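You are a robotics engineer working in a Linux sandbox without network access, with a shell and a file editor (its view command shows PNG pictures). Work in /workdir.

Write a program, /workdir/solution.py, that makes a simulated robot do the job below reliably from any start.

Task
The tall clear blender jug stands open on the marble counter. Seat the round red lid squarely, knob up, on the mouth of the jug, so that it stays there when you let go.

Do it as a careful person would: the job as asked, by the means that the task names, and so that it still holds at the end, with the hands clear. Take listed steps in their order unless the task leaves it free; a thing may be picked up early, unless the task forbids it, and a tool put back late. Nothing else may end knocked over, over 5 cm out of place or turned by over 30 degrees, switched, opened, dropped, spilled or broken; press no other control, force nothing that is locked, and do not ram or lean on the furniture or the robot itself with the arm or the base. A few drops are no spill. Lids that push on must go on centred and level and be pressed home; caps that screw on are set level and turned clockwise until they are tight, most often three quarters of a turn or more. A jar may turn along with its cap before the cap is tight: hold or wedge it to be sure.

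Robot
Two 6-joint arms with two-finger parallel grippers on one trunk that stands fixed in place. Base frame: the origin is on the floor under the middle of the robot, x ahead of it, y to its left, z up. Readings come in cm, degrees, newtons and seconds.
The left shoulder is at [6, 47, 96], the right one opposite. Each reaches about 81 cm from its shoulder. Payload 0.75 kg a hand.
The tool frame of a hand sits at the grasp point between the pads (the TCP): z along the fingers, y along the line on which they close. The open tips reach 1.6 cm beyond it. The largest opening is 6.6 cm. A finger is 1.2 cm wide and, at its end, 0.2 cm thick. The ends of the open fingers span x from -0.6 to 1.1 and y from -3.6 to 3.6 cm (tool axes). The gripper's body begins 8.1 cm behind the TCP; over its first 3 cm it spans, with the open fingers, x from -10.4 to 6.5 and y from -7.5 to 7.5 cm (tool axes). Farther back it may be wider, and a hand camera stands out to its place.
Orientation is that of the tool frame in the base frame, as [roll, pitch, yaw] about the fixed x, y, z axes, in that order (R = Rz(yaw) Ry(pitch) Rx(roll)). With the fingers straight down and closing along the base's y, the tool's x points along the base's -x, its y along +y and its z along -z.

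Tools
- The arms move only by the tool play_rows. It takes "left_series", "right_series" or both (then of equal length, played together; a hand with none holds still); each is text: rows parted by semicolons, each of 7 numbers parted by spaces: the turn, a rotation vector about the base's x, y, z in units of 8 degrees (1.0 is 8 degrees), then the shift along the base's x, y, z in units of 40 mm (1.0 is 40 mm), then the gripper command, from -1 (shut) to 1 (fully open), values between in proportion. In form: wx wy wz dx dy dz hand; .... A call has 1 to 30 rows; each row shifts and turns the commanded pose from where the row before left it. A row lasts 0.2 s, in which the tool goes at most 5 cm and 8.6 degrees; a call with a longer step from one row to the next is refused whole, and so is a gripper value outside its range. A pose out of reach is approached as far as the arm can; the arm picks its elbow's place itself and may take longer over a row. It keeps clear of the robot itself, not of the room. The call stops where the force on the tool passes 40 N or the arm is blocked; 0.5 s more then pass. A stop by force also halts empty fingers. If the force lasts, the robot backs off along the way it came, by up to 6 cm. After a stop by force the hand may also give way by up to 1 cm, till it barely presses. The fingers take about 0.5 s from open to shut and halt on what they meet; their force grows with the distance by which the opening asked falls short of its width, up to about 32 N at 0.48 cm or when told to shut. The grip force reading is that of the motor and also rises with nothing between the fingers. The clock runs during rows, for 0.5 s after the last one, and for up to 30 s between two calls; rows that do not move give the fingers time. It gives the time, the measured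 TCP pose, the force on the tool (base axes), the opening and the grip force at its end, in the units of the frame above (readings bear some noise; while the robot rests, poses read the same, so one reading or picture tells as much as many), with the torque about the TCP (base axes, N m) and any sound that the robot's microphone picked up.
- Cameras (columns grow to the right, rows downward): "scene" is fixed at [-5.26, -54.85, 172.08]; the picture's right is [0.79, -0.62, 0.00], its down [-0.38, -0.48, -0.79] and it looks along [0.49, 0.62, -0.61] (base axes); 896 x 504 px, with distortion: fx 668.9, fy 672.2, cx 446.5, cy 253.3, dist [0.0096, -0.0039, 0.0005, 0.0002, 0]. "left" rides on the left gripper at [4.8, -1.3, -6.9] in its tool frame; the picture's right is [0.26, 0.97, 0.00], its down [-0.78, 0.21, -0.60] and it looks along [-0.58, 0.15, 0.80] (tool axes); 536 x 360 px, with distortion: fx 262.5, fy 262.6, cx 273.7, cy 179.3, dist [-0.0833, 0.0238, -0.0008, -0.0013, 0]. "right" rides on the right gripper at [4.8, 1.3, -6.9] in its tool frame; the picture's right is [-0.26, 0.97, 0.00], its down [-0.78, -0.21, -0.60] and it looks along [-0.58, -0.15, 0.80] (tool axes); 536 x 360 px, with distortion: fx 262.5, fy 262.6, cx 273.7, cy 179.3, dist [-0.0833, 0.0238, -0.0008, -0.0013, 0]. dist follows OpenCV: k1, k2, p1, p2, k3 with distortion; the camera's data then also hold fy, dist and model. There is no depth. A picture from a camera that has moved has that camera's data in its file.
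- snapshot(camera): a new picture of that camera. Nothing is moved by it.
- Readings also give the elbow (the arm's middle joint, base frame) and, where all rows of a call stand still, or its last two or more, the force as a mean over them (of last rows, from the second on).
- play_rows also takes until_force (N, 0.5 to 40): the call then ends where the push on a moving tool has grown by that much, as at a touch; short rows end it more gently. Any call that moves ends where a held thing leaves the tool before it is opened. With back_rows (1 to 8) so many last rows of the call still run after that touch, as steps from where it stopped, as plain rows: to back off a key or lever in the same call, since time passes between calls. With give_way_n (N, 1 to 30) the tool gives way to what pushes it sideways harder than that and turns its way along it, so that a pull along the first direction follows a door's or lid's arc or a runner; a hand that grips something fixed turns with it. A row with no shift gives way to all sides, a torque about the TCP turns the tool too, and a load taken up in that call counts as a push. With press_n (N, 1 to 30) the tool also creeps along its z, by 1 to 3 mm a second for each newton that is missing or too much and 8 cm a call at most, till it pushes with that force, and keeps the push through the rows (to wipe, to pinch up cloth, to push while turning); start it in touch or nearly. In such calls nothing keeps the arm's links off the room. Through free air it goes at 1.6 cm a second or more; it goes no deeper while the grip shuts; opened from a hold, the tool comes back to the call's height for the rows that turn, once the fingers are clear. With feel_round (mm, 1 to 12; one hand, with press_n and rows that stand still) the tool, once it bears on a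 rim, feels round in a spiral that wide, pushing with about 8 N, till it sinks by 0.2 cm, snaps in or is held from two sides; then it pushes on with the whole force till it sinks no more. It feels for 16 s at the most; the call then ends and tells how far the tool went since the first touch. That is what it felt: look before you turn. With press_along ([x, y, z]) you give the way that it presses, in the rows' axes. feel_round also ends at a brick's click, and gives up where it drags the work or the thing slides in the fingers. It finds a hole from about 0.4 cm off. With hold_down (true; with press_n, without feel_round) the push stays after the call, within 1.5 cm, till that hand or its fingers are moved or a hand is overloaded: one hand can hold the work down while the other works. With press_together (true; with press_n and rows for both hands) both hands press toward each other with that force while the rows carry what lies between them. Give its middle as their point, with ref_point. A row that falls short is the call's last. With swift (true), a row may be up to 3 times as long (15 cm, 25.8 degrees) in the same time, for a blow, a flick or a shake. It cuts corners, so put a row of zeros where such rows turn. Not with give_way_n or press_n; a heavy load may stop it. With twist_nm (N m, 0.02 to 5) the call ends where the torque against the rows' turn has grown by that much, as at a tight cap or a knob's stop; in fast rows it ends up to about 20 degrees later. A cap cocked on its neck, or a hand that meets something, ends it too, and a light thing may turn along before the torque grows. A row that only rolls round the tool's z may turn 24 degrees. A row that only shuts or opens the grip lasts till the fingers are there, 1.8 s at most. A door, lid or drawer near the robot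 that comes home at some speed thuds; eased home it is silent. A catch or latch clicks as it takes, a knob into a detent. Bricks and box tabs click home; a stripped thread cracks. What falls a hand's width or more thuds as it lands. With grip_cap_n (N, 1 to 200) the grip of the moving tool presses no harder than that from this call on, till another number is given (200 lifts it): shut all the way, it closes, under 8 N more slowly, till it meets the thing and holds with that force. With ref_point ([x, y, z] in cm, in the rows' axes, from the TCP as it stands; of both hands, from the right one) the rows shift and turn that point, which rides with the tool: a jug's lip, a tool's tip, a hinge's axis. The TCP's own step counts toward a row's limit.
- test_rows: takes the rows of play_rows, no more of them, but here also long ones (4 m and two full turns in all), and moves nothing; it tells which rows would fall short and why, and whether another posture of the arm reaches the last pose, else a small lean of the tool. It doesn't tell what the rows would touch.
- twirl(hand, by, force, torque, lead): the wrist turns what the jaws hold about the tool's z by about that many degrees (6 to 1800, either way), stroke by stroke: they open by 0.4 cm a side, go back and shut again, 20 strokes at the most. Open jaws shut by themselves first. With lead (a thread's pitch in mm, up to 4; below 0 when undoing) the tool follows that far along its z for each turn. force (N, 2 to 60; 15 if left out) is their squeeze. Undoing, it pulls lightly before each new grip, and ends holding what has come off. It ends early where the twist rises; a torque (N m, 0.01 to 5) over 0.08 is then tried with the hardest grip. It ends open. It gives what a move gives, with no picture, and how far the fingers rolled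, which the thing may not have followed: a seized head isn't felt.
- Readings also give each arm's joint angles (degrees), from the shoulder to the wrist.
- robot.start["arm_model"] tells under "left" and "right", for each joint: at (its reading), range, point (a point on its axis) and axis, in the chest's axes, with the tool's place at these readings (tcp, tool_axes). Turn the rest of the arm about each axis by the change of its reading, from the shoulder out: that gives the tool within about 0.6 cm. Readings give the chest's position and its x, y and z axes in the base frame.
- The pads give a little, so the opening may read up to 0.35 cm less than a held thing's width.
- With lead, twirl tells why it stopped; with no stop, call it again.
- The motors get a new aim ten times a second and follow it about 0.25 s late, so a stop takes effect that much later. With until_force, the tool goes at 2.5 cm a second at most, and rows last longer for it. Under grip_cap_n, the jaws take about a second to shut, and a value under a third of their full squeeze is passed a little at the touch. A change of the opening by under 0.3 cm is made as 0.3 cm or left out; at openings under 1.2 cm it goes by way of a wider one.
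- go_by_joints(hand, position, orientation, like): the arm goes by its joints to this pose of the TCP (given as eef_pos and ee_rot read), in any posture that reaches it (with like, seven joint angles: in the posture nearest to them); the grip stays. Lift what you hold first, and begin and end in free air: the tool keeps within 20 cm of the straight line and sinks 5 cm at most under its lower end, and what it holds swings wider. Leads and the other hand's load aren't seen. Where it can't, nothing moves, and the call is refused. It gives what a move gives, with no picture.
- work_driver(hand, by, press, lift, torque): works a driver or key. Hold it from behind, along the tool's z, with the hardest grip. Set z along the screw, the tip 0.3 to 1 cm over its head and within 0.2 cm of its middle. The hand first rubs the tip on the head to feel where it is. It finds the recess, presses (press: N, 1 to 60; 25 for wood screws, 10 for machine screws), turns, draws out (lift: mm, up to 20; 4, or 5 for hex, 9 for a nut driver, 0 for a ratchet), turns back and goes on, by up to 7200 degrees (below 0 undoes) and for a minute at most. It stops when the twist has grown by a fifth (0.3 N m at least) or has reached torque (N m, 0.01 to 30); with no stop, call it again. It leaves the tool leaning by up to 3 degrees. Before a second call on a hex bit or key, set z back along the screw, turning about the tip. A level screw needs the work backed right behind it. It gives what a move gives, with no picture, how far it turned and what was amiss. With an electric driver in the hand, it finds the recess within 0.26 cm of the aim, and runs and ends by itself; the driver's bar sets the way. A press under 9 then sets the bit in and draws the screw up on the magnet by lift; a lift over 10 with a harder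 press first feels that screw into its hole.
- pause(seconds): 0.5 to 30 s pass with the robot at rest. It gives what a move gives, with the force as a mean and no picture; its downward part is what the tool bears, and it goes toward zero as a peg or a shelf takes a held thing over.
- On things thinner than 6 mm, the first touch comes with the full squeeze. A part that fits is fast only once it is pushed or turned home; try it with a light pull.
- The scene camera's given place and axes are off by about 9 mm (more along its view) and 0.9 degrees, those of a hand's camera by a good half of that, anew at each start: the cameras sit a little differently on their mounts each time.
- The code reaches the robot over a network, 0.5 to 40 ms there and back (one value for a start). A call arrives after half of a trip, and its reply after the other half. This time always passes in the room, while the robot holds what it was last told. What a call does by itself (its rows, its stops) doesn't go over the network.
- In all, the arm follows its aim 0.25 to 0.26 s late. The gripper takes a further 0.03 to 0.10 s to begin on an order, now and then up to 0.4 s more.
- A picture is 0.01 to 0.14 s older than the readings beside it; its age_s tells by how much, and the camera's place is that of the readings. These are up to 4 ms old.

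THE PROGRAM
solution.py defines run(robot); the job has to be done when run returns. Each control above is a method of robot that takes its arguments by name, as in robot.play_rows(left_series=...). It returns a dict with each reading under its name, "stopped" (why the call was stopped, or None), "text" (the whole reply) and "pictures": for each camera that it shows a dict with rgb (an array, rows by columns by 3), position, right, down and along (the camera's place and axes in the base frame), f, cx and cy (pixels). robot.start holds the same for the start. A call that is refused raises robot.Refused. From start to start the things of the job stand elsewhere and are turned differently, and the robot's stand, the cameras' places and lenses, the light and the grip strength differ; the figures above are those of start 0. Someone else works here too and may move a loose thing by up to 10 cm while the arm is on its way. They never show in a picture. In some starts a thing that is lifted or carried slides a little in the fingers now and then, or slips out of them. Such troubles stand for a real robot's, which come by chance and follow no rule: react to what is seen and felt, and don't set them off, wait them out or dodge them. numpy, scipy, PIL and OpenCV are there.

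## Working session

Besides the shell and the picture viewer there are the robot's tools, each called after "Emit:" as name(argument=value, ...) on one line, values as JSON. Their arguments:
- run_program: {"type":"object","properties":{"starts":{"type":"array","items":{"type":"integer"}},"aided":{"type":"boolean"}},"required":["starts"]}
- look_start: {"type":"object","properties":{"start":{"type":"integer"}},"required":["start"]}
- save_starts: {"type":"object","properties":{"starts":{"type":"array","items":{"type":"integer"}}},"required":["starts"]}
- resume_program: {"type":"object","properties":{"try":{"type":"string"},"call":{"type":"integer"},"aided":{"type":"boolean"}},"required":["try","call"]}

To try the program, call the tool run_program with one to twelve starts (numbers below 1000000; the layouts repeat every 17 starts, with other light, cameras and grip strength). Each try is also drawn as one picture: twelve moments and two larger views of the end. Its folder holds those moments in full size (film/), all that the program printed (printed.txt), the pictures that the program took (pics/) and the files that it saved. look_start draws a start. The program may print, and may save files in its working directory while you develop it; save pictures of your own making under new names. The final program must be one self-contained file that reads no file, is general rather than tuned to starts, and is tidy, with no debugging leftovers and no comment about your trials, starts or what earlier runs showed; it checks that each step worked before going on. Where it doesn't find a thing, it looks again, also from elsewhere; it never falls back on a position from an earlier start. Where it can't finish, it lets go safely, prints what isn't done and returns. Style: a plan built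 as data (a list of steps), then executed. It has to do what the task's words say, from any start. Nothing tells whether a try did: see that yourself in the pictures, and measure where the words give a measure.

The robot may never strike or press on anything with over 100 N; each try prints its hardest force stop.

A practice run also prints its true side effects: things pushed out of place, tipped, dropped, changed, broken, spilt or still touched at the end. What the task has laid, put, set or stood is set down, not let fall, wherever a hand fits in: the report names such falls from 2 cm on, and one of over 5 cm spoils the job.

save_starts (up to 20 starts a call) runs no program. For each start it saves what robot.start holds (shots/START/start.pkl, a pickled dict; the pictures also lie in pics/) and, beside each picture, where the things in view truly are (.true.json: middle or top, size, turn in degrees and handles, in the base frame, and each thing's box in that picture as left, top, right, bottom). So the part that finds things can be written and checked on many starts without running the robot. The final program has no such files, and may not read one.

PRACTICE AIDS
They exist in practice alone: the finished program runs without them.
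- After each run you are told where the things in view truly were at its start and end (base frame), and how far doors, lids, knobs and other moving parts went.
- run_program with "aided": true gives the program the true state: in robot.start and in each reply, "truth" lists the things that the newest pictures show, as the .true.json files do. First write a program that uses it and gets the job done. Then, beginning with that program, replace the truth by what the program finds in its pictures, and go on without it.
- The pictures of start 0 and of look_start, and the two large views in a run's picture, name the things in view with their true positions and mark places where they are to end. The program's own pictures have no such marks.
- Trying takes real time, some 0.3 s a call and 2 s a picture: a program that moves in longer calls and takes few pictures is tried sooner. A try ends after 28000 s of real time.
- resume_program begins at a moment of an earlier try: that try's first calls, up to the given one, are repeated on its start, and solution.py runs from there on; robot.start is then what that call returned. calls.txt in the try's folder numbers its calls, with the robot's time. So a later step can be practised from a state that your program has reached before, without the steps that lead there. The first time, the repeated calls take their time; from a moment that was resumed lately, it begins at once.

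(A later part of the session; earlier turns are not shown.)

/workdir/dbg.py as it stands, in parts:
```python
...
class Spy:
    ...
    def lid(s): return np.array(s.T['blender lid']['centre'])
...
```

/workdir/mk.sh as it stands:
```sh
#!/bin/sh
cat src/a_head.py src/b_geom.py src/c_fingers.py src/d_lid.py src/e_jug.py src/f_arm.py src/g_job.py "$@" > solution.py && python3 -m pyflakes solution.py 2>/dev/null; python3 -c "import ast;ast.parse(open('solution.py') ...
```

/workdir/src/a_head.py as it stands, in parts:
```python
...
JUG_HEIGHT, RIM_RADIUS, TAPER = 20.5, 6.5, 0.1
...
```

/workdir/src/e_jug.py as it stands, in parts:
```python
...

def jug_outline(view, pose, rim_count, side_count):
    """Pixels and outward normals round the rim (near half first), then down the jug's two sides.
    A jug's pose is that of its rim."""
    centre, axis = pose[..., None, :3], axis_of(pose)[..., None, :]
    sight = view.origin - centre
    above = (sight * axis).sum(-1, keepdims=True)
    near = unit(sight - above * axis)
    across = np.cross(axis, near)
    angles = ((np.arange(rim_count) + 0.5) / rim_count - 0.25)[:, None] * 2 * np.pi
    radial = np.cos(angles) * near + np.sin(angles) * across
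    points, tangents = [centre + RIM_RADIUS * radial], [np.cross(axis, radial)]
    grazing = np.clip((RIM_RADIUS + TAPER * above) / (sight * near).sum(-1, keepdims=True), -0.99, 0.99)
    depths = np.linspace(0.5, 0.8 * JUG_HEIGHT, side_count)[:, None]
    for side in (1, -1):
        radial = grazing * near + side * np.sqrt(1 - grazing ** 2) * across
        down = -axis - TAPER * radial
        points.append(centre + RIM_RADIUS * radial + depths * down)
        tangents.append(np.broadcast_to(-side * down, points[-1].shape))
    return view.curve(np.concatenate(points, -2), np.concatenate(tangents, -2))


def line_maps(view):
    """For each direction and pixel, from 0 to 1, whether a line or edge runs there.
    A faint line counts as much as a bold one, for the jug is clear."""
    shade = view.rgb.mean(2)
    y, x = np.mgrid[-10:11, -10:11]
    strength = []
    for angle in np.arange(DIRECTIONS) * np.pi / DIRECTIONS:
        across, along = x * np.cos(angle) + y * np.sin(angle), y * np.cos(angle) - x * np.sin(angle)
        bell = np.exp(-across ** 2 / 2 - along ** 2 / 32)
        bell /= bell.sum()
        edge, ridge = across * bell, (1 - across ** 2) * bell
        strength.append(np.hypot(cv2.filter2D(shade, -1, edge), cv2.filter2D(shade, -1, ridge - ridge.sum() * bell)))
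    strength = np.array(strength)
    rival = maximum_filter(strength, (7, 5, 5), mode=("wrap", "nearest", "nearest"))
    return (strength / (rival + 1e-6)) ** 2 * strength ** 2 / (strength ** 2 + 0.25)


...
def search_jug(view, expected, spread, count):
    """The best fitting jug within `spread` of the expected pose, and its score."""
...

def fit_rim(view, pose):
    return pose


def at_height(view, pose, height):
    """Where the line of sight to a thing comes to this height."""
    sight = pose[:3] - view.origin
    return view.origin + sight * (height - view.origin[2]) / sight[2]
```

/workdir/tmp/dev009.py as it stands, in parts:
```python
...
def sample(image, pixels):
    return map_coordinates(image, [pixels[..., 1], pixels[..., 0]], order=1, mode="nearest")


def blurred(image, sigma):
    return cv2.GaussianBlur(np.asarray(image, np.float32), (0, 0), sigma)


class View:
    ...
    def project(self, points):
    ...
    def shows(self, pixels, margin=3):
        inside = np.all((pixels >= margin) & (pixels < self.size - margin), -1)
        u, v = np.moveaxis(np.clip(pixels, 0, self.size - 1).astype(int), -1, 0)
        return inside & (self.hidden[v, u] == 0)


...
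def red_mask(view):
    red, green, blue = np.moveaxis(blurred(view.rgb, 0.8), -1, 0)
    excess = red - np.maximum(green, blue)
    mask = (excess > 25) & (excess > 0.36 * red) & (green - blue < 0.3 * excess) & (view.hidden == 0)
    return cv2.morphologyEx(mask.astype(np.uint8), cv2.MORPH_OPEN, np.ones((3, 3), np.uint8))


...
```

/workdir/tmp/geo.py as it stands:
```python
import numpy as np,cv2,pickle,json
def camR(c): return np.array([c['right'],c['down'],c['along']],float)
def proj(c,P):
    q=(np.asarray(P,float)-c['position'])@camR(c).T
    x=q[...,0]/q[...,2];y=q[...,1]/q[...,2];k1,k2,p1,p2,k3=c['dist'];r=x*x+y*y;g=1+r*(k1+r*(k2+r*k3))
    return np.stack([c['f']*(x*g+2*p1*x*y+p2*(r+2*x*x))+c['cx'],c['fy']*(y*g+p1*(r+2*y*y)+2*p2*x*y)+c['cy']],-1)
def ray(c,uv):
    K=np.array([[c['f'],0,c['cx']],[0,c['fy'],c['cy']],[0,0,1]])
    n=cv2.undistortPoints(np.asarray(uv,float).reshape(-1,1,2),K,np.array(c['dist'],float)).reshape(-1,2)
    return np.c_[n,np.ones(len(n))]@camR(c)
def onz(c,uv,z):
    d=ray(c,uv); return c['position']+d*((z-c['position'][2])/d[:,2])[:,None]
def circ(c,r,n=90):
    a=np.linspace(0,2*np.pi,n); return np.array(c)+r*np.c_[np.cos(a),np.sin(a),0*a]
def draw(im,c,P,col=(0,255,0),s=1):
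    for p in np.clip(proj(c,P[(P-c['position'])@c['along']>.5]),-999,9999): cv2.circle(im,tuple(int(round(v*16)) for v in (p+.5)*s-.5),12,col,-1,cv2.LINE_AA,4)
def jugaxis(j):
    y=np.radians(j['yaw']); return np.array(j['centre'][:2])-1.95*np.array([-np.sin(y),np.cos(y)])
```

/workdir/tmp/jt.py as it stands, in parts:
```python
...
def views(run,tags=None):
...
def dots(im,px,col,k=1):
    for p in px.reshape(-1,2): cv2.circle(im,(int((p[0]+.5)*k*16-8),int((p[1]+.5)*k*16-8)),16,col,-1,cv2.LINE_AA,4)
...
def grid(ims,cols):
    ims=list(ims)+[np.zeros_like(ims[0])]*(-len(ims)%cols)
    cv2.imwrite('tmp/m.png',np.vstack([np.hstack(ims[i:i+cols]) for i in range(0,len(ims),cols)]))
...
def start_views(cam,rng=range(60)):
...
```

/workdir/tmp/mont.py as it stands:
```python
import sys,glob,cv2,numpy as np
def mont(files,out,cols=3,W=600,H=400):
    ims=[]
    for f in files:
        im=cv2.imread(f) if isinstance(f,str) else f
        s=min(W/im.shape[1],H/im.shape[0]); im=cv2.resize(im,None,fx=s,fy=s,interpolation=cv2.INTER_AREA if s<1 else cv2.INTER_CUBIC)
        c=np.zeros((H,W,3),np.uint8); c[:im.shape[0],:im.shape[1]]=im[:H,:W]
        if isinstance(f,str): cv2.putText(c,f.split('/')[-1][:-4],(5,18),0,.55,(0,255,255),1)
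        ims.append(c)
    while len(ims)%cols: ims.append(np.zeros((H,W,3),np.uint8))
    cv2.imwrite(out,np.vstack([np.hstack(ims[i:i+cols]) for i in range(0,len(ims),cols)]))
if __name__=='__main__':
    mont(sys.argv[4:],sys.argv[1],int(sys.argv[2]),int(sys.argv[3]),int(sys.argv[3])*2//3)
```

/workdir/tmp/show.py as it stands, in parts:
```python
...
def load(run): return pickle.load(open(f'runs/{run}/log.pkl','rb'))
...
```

View /workdir/tmp/m.png

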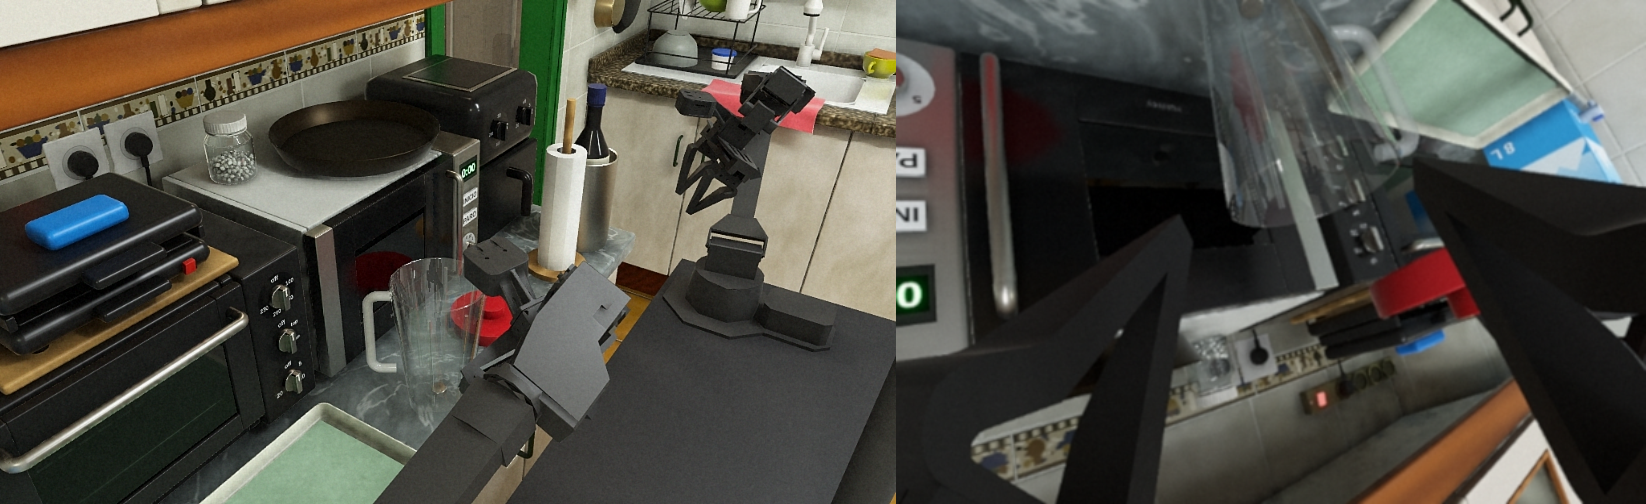

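```bash
cd /workdir && sed -n '/#147/,/#152/p;/#168/,$p' runs/013_start20/trace.txt | cut -c1-150; cat > tmp/r1.py <<'E'
exec(open('tmp/jt.py').read())
out=[]
def stats(v,lid):
    m=red_mask(v); n,lab,st,cen=cv2.connectedComponentsWithStats(m); c=v.project(lid[:3]+[0,0,2]); r=[]
    top=np.percentile(v.rgb.max(2),95)
    for k in range(1,n):
        if st[k,4]<300: continue
        px=v.rgb[lab==k]; true=np.linalg.norm(cen[k]-c)<(45 if v.cam=='scene' else 90) and st[k,4]==max(st[j,4] for j in range(1,n) if np.linalg.norm(cen[j]-c)<(45 if v.cam=='scene' else 90))
        out.append((v.cam=='scene',true,np.percentile(px[:,0],80),top))
for v in start_views('scene'):
    T=json.load(open(sorted(glob.glob(f'shots/{v.run}/pics/*scene*.true.json'))[0])); T=T if isinstance(T,list) else T['things']
    l=[t for t in T if t['name']=='blender lid']
    if l: stats(v,np.array(l[0]['centre'])-[0,0,2])
for run in ('009_start3','009_start9','013_start20','013_start8'):
    for v in views(run):
        if v.lid is not None and v.cam!='scene': stats(v,v.lid)
o=np.array(out)
for s in (1,0):
  for t in (1,0):
    k=o[(o[:,0]==s)&(o[:,1]==t)]; print('scene',s,'true',t,len(k),np.percentile(k[:,2],[0,5,25,50,75,95,100]).round(),np.percentile(k[:,2]/k[:,3],[0,5,25,50,75,95,100]).round(2))
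E
python3 tmp/r1.py
```

```text
    #147 145.4 l by [ 0.11 -0.22  0.  ] at [50.32, 5.1, 115.32] p69.2 F [-2.7, 4.7, 22.0] J [81, 7, 16] op 4.62 26  
    #148 146.9 l by [ 0.1 -0.2  0. ] at [50.33, 5.05, 115.38] p69.5 F [3.0, -2.8, 3.1] J [81, 8, 16] op 4.62 30 STOP stopped in row 5 (left hand): the
  snap 41 #149 lid_over_rim right lid [ 51.2   3.2 112.6] 0 jug [50.95  3.  ] 0
OVER [ 0.57  0.49 -0.09] true [0.25 0.2  0.1 ] turn [ 0.7 -0.2 -0.1]
    #150 148.0 l by [0.  0.  1.5] at [50.26, 5.05, 116.4] p69.0 F [-11.5, 9.7, -9.8] J [79, 7, 18] op 4.62   
    #151 148.8 l by [0.04 0.   0.29] at [50.28, 5.03, 116.79] p69.1 F [-11.1, 10.0, -10.3] J [78, 7, 19] op 4.62   
  snap 42 #152 lid_over_rim right lid [ 51.2   3.3 113.9] 0 jug [50.95  3.  ] 0
    #168 162.2 l by [ 0.09 -0.14  0.  ] at [49.79, 5.04, 115.36] p72.4 F [10.0, -9.3, 18.4] J [84, 7, 10] op 4.62 16  
    #169 163.9 l by [ 0.1  -0.22  0.  ] at [49.78, 5.05, 115.28] p72.5 F [7.9, -4.4, 23.9] J [85, 3, 10] op 4.62 21  HEARD snap
STEP let_go left
    #170 165.3 l by [0. 0. 0.] at [49.61, 4.91, 115.2] p72.2 F [1.0, -0.8, 20.7] J [85, 5, 10] op 6.59   
    #171 166.4 l by [0. 0. 4.] at [49.61, 4.75, 115.37] p68.0 F [-11.5, 12.0, -2.9] J [80, 3, 18] op 6.59   
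    #172 167.3 l by [0.  0.1 2.3] at [49.71, 4.67, 116.48] p66.8 F [-13.4, 13.2, -10.2] J [76, 3, 23] op 6.59   
    #173 168.3 l by [-0.06  0.14  1.63] at [49.64, 4.74, 117.82] p66.5 F [-12.5, 12.8, -9.5] J [74, 2, 26] op 6.59   
    #174 169.1 l by [-0.02  0.1   0.83] at [49.57, 4.78, 118.84] p66.6 F [-13.1, 12.5, -11.1] J [72, 2, 28] op 6.59   
    #175 171.0 l by [-6.36  6.37  0.  ] at [43.8, 10.67, 118.37] p65.7 F [12.1, -12.6, 8.3] J [93, 4, 24] op 6.59   
    #176 174.1 l by [-31.8   17.33  -4.37] at [11.43, 28.3, 115.48] p32.0 F [-0.5, -6.4, 2.6] J [111, -31, 98] op 6.59   
STEP confirm
  snap 46 #177 confirm right lid [ 51.    3.1 112.5] 0 jug [50.95  3.07] 0
    #178 174.9 l by [ 0.57 -0.3  -1.48] at [11.87, 28.17, 114.2] p30.1 F [-4.0, -5.6, 10.1] J [113, -28, 95] op 6.59   
    #179 177.8 r by [-26.77 -19.92  -4.82] at [11.81, -27.85, 114.77] p30.8 F [-0.4, 8.8, 8.5] J [111, -29, 96] op 6.59   
scene 1 true 1 60 [133. 140. 158. 176. 192. 223. 241.] [0.71 0.74 0.77 0.83 0.9  0.97 0.99]
scene 1 true 0 54 [ 29.  35.  48. 112. 216. 247. 255.] [0.14 0.17 0.22 0.5  1.02 1.1  1.15]
scene 0 true 1 140 [134. 145. 167. 181. 191. 208. 223.] [0.57 0.74 0.87 0.93 0.97 1.01 1.03]
scene 0 true 0 52 [ 29.  30.  33. 155. 189. 213. 233.] [0.15 0.15 0.17 0.8  1.   1.04 1.1 ]
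```

```bash
cd /workdir && grep '^    #' runs/012_start9/trace.txt | cut -c1-140 | sed -n '/#9[0-9] /,$p' | sed -n '8,24p;$p' ; echo; grep '^    #' runs/012_start9/trace.txt | tail -6 | cut -c1-170; sed -n '/STEP set_on_deck/,/STEP watch/p' runs/013_start8/trace.txt | grep '^    #' | cut -c1-130
```

```text
    #100 181.2 l by [0. 0. 0.] at [46.93, 16.22, 115.54] F [9.5, -7.7, 15.0] J [83, 0, 47] op 4.62 {'press_n': 2, 'press_along': [0, 0, -1]}
    #102 182.9 l by [0. 0. 0.] at [46.91, 16.23, 115.54] F [8.7, -7.1, 15.0] J [84, 0, 46] op 4.62 {'press_n': 8, 'press_along': [0, 0, -1]}
    #104 184.7 l by [0. 0. 0.] at [46.82, 16.26, 115.52] F [11.2, -8.4, 22.4] J [86, 0, 43] op 4.62 {'press_n': 15, 'press_along': [0, 0, -1
    #106 186.4 l by [0. 0. 0.] at [46.78, 16.28, 115.48] F [10.5, -8.8, 31.3] J [89, 0, 39] op 4.62 {'press_n': 22, 'press_along': [0, 0, -1
    #108 187.3 l by [0.  0.  1.5] at [46.69, 16.4, 115.55] F [-5.0, 5.9, 3.3] J [87, 0, 41] op 4.62   
    #109 188.0 l by [ 0.05 -0.07  0.86] at [46.73, 16.37, 115.53] F [-9.0, 7.3, -1.5] J [86, 0, 44] op 4.62   
    #110 188.7 l by [ 0.03 -0.05  0.87] at [46.69, 16.38, 115.53] F [-10.1, 8.9, -7.5] J [84, 0, 46] op 4.62   
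    #111 189.4 l by [ 0.05 -0.06  0.87] at [46.78, 16.33, 115.75] F [-12.1, 8.9, -10.6] J [83, 0, 48] op 4.62   
    #112 190.2 l by [ 0.   -0.03  0.74] at [46.88, 16.22, 116.6] F [-12.9, 9.3, -10.8] J [80, 0, 49] op 4.62   
    #114 190.9 l by [-0.17  0.23 -0.28] at [46.95, 16.14, 116.12] F [7.0, -6.4, 7.8] J [81, 0, 48] op 4.62   
    #115 191.7 l by [-0.18  0.25  0.05] at [46.96, 16.25, 115.62] F [12.6, -10.5, 10.1] J [82, 0, 48] op 4.62   
    #116 192.4 l by [-0.19  0.18  0.35] at [46.95, 16.26, 115.63] F [13.4, -11.8, 5.7] J [82, 0, 48] op 4.62   
    #117 193.1 l by [-0.18  0.18  0.34] at [46.77, 16.44, 115.75] F [4.6, -4.0, -3.6] J [82, 0, 49] op 4.62   
    #118 193.8 l by [-0.08  0.07  0.27] at [46.72, 16.48, 115.76] F [4.7, -4.5, -5.0] J [82, 0, 49] op 4.62   
    #119 194.5 l by [-0.05  0.05  0.26] at [46.54, 16.62, 115.86] F [3.9, -4.1, -6.7] J [82, 0, 50] op 4.62   
    #121 195.3 l by [ 0.09 -0.17  0.21] at [46.59, 16.63, 116.01] F [3.5, -4.5, -2.7] J [82, 0, 49] op 4.62   
    #122 196.0 l by [ 0.05 -0.15  0.09] at [46.6, 16.61, 116.14] F [-0.3, 0.6, -8.2] J [82, 0, 49] op 4.62   
    #141 210.4 l by [ 0.04 -0.08  1.07] at [46.41, 16.48, 117.83] F [-10.8, 9.3, -9.8] J [87, 0, 40] op 6.61   

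    #133 204.2 l by [0. 0. 0.] at [46.4, 16.5, 115.63] F [11.3, -9.8, 21.4] J [89, 0, 40] op 4.62 {'press_n': 15, 'press_along': [0, 0, -1]}  
    #135 205.9 l by [0. 0. 0.] at [46.37, 16.51, 115.49] F [13.0, -9.9, 29.8] J [91, 0, 36] op 4.59 {'press_n': 22, 'press_along': [0, 0, -1]}  snap
    #137 207.7 l by [0. 0. 0.] at [46.33, 16.48, 115.53] F [-0.4, -0.6, -0.9] J [91, 0, 37] op 6.61   
    #139 208.8 l by [0. 0. 3.] at [46.06, 16.73, 115.23] F [-8.5, 8.4, -5.2] J [94, 0, 34] op 6.61   
    #140 209.7 l by [ 0.16 -0.15  1.98] at [46.27, 16.62, 116.75] F [-10.9, 9.7, -10.0] J [89, 0, 38] op 6.61   
    #141 210.4 l by [ 0.04 -0.08  1.07] at [46.41, 16.48, 117.83] F [-10.8, 9.3, -9.8] J [87, 0, 40] op 6.61   
    #48 43.7 r by [-12.99  -0.38   0.  ] at [37.5, -8.19, 98.44] p38.8 F [8.6, 16.5, -1.0] J [91, -40, 58] op 4.64   
    #50 47.3 r by [-29.1   5.9  -1.4] at [8.26, -2.44, 97.58] p38.7 F [-1.2, 9.1, -1.3] J [113, -37, 37] op 4.64   
    #52 48.5 r by [ 0.16  0.22 -4.86] at [8.14, -2.23, 93.93] p40.0 F [-2.0, 2.1, 6.4] J [118, -46, 31] op 4.64   
    #54 51.2 r by [0. 0. 0.] at [8.24, -2.24, 93.21] p40.0 F [-0.8, 3.6, 5.3] J [118, -48, 30] op 4.64 3  
    #55 53.7 r by [0. 0. 0.] at [8.26, -2.29, 92.42] p39.9 F [-1.3, 0.9, 5.4] J [119, -49, 29] op 4.64 3  
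    #56 56.3 r by [0. 0. 0.] at [8.24, -2.25, 91.39] p40.0 F [-0.8, 3.5, 5.3] J [120, -53, 27] op 4.64 3  
    #57 58.8 r by [0. 0. 0.] at [8.23, -2.25, 90.39] p40.1 F [-2.7, 4.8, 6.5] J [120, -56, 26] op 4.64 3  
    #58 61.4 r by [0. 0. 0.] at [8.28, -2.22, 89.32] p40.1 F [-0.9, 4.9, 5.3] J [121, -59, 25] op 4.64 3  
    #59 63.9 r by [0. 0. 0.] at [8.28, -2.14, 87.53] p40.4 F [-2.1, 3.2, 7.7] J [122, -67, 24] op 4.64 3  
    #60 65.2 r by [0. 0. 0.] at [8.26, -2.16, 87.33] p40.3 F [0.1, 2.1, 4.6] J [122, -67, 24] op 6.61   
    #61 66.4 r by [0. 0. 4.] at [8.28, -2.8, 89.32] p38.1 F [1.3, -3.3, -10.1] J [121, -54, 27] op 6.61   
    #62 67.1 r by [-0.01  0.38  1.21] at [8.27, -2.52, 90.56] p38.1 F [2.2, -3.7, -9.0] J [119, -50, 28] op 6.61   
    #63 69.1 r by [-4.53 -7.78  0.  ] at [3.8, -9.52, 91.67] p39.2 F [-2.9, 13.4, -2.7] J [132, -55, 34] op 6.61   
    #65 71.3 r by [ 6.2  -4.48 20.33] at [9.79, -13.81, 111.5] p38.7 F [-1.5, 0.3, -9.4] J [113, -24, 61] op 6.61   
```

```bash
cd /workdir && python3 - <<'E'
s=open('src/e_jug.py').read()
s=s.replace("def jug_outline(view, pose, rim_count, side_count):","def jug_outline(view, pose, rim_count, side_count, radius=RIM_RADIUS):")
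a=s.index("def line_maps")
s=s[:a].replace("centre + RIM_RADIUS","centre + radius").replace("(RIM_RADIUS + TAPER","(radius + TAPER").replace("0.8 * JUG_HEIGHT","0.6 * JUG_HEIGHT")+s[a:]
s=s.replace('''def fit_rim(view, pose):
    return pose
''','''def fit_rim(view, pose):
    """Fit the rim to a fraction of a pixel. Its near half shows as a thin bright line; along its far
    half and down the sides the hazy wall ends on a darker background."""
    rim_count, side_count = 120, 24
    index = np.arange(rim_count + 2 * side_count)
    on_line = index < rim_count // 2
    usable = (index >= rim_count) | (np.abs(index % (rim_count // 2) - (rim_count - 2) / 4) < END * rim_count)
    shade = blurred(view.rgb.mean(2), 0.7)

    def outline(x):
        line = jug_outline(view, x, rim_count, side_count, LINE_RADIUS)
        edge = jug_outline(view, x, rim_count, side_count, EDGE_RADIUS)
        return [np.where(on_line[:, None], a, b) for a, b in zip(line, edge)]

    for reach, slack in ((5, 1.5), (4, 0.8), (2.5, 0.5), (1.5, 0.4)):
        pixels, normals = outline(pose)
        steps = np.arange(-reach, reach + 0.01, 0.125)
        alongs = np.linspace(-2, 2, 5)[:, None, None, None] * (normals[:, None, ::-1] * [1, -1])

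        def profile(shift):
            return sample(shade, pixels[:, None] + (steps[:, None] + shift) * normals[:, None] + alongs).mean(0)

        line = profile(0) - np.maximum(profile(-2), profile(2)) * LMAX - (1 - LMAX) * (profile(-2) + profile(2)) / 2
        edge = profile(-0.75) - profile(0.75)
        response = np.where(on_line[:, None], 2 * line, edge)
        peak = response.argmax(1)
        strength = np.maximum(response.max(1), 0) * usable * view.shows(pixels) * (peak > 0) * (peak < len(steps) - 1)
        weight, found = strength / (strength + 6), pixels + steps[peak, None] * normals

        def misfit(x):
            miss = ((outline(x)[0] - found) * normals).sum(1)
            return weight * np.sign(miss) * np.sqrt(np.log1p((miss / slack) ** 2))

        pose = least_squares(misfit, pose, x_scale=[1, 1, 1, 0.1, 0.1], xtol=1e-6, max_nfev=30).x
    view.debug = found, weight, ((outline(pose)[0] - found) * normals).sum(1)
    return pose
''')
open('src/e_jug.py','w').write(s)
E
cat >> tmp/jt.py <<'E'
END,LINE_RADIUS,EDGE_RADIUS,LMAX=.21,6.5,6.6,0
E
cat > tmp/j6.py <<'E'
exec(open('tmp/jt.py').read())
ims=[]
for run in sys.argv[1:]:
    for v in views(run,('jug','pre','find_rim')):
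        t=time.time(); p0,s=search_jug(v,v.jug,np.array([4,4,3.5,.11,.11]),40000); p=fit_rim(v,p0)
        found,w,res=v.debug
        print(run,v.i,(p0-v.jug)[:3].round(2),(p-v.jug)[:3].round(2),np.degrees(p[3:]).round(1),'%.2f %.1f'%(s,time.time()-t),[round(float(np.median(np.abs(res[a:b][w[a:b]>.3]))),2) for a,b in ((0,60),(60,120),(120,144),(144,168))])
        px=jug_outline(v,p,40,10)[0]; lo=px.min(0); hi=px.max(0); m=(lo+hi)/2; h=max(hi-lo)/2+8; size=480; k=size/(2*h)
        M=np.array([[k,0,-(m[0]-h)*k+.5*k-.5],[0,k,-(m[1]-h)*k+.5*k-.5]])
        im=cv2.warpAffine((255*(v.rgb[:,:,::-1]/255)**.7).astype(np.uint8),M,(size,size),flags=cv2.INTER_CUBIC)
        dots(im,found[(w>.3)&(abs(res)<.6)]-(m-h),(0,255,0),k); dots(im,found[(w>.3)&(res>=.6)]-(m-h),(0,0,255),k); dots(im,found[(w>.3)&(res<=-.6)]-(m-h),(255,120,0),k)
        ims.append(im)
grid(ims[1::2][:8] if len(ims)>8 else ims,4)
E
python3 tmp/j6.py 009_start3 009_start9 013_start20 013_start8 013_start10
```

```text
009_start3 21 [ 0.31 -1.04 -0.65] [ 1.55  0.05 -1.46] [ 4.  -1.4] 0.62 1.5 [0.16, 0.21, 0.3, 0.14]
009_start3 32 [ 0.31 -0.88 -0.72] [ 1.39  0.03 -1.47] [ 3.9 -1.7] 0.59 1.4 [0.22, 0.48, 0.26, 0.29]
009_start9 20 [-0.02  0.16 -0.14] [ 0.33  1.02 -0.66] [ 5.1 -2.6] 0.64 1.3 [0.31, 0.33, 0.2, 0.21]
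009_start9 32 [-0.2   0.14 -0.1 ] [ 0.15  0.96 -0.64] [ 5.2 -2.5] 0.61 1.3 [0.35, 0.37, 0.22, 0.22]
013_start20 17 [ 0.27 -0.71 -0.72] [ 1.01  0.15 -1.43] [ 3.9 -1.9] 0.64 1.3 [0.33, 0.31, 0.82, 0.17]
013_start20 31 [ 0.01 -0.7  -0.63] [ 0.94  0.14 -1.39] [ 3.9 -1.9] 0.64 1.4 [0.2, 0.28, 1.08, 0.23]
013_start8 16 [-0.23  0.87  0.45] [ 0.54  2.02 -0.36] [-5.6  2.7] 0.66 1.3 [0.32, 0.44, 0.16, 0.5]
013_start8 28 [-0.19  0.91  0.39] [ 0.7   2.1  -0.52] [-5.3  3. ] 0.65 1.6 [0.36, 0.95, 0.19, 0.6]
013_start10 3 [ 0.36  0.15 -0.34] [ 0.59  0.53 -0.66] [1.1 1. ] 0.57 1.6 [0.25, 0.69, 0.23, 0.19]
```

View /workdir/tmp/m.png

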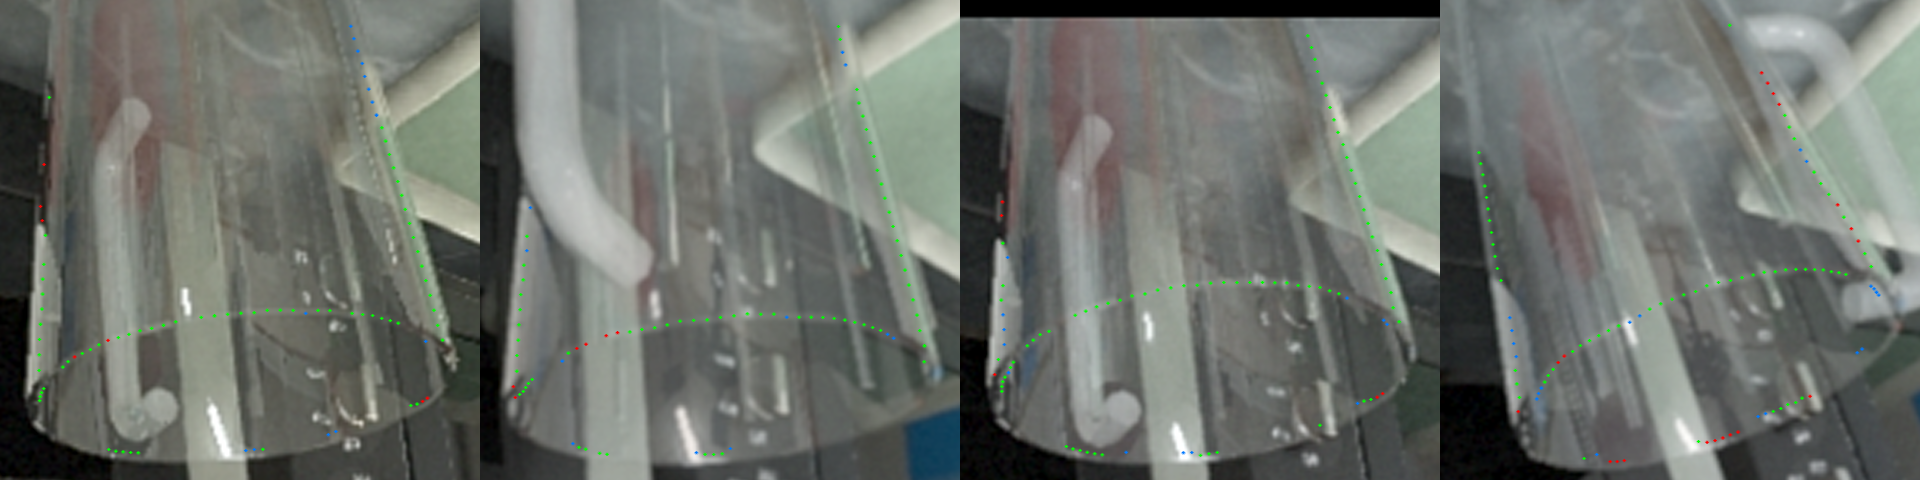

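```bash
cd /workdir && sed -i 's/\[np.cross(axis, radial)\]/[np.cross(radial, axis)]/; s/np.broadcast_to(-side \* down/np.broadcast_to(side * down/' src/e_jug.py && python3 tmp/j6.py 009_start3 009_start9 013_start20 013_start8 013_start10
```

```text
009_start3 21 [ 0.38 -0.96 -0.67] [ 0.56 -0.8  -0.8 ] [ 4.1 -1.9] 0.61 1.4 [0.2, 0.09, 0.21, 0.23]
009_start3 32 [ 0.21 -0.98 -0.68] [ 0.41 -0.78 -0.81] [ 4. -2.] 0.59 1.3 [0.16, 0.14, 0.2, 0.19]
009_start9 20 [-0.04  0.17 -0.14] [-0.49 -0.05  0.  ] [ 5.6 -3.3] 0.64 1.3 [0.12, 0.15, 0.12, 0.98]
009_start9 32 [-0.2   0.12 -0.12] [-0.65 -0.08  0.03] [ 5.2 -3.2] 0.62 1.3 [0.27, 0.14, 0.2, 0.87]
013_start20 17 [ 0.41 -0.64 -0.77] [ 0.1  -0.65 -0.68] [ 4.4 -2.4] 0.64 1.3 [0.31, 0.24, 0.26, 0.43]
013_start20 31 [ 0.01 -0.7  -0.63] [ 0.08 -0.6  -0.66] [ 4.2 -2.3] 0.64 1.3 [0.2, 0.22, 0.27, 0.3]
013_start8 16 [-0.23  0.87  0.45] [-0.48  0.83  0.45] [-5.5  2.4] 0.66 1.4 [0.19, 0.17, 0.13, 0.49]
013_start8 28 [-0.19  0.91  0.39] [-0.36  0.87  0.38] [-5.7  2.2] 0.65 1.5 [0.3, 0.14, 0.14, 0.14]
013_start10 3 [ 0.36  0.15 -0.34] [ 0.18  0.36 -0.32] [ 0.6 -0.1] 0.57 1.4 [0.94, 0.21, 0.28, 0.11]
```

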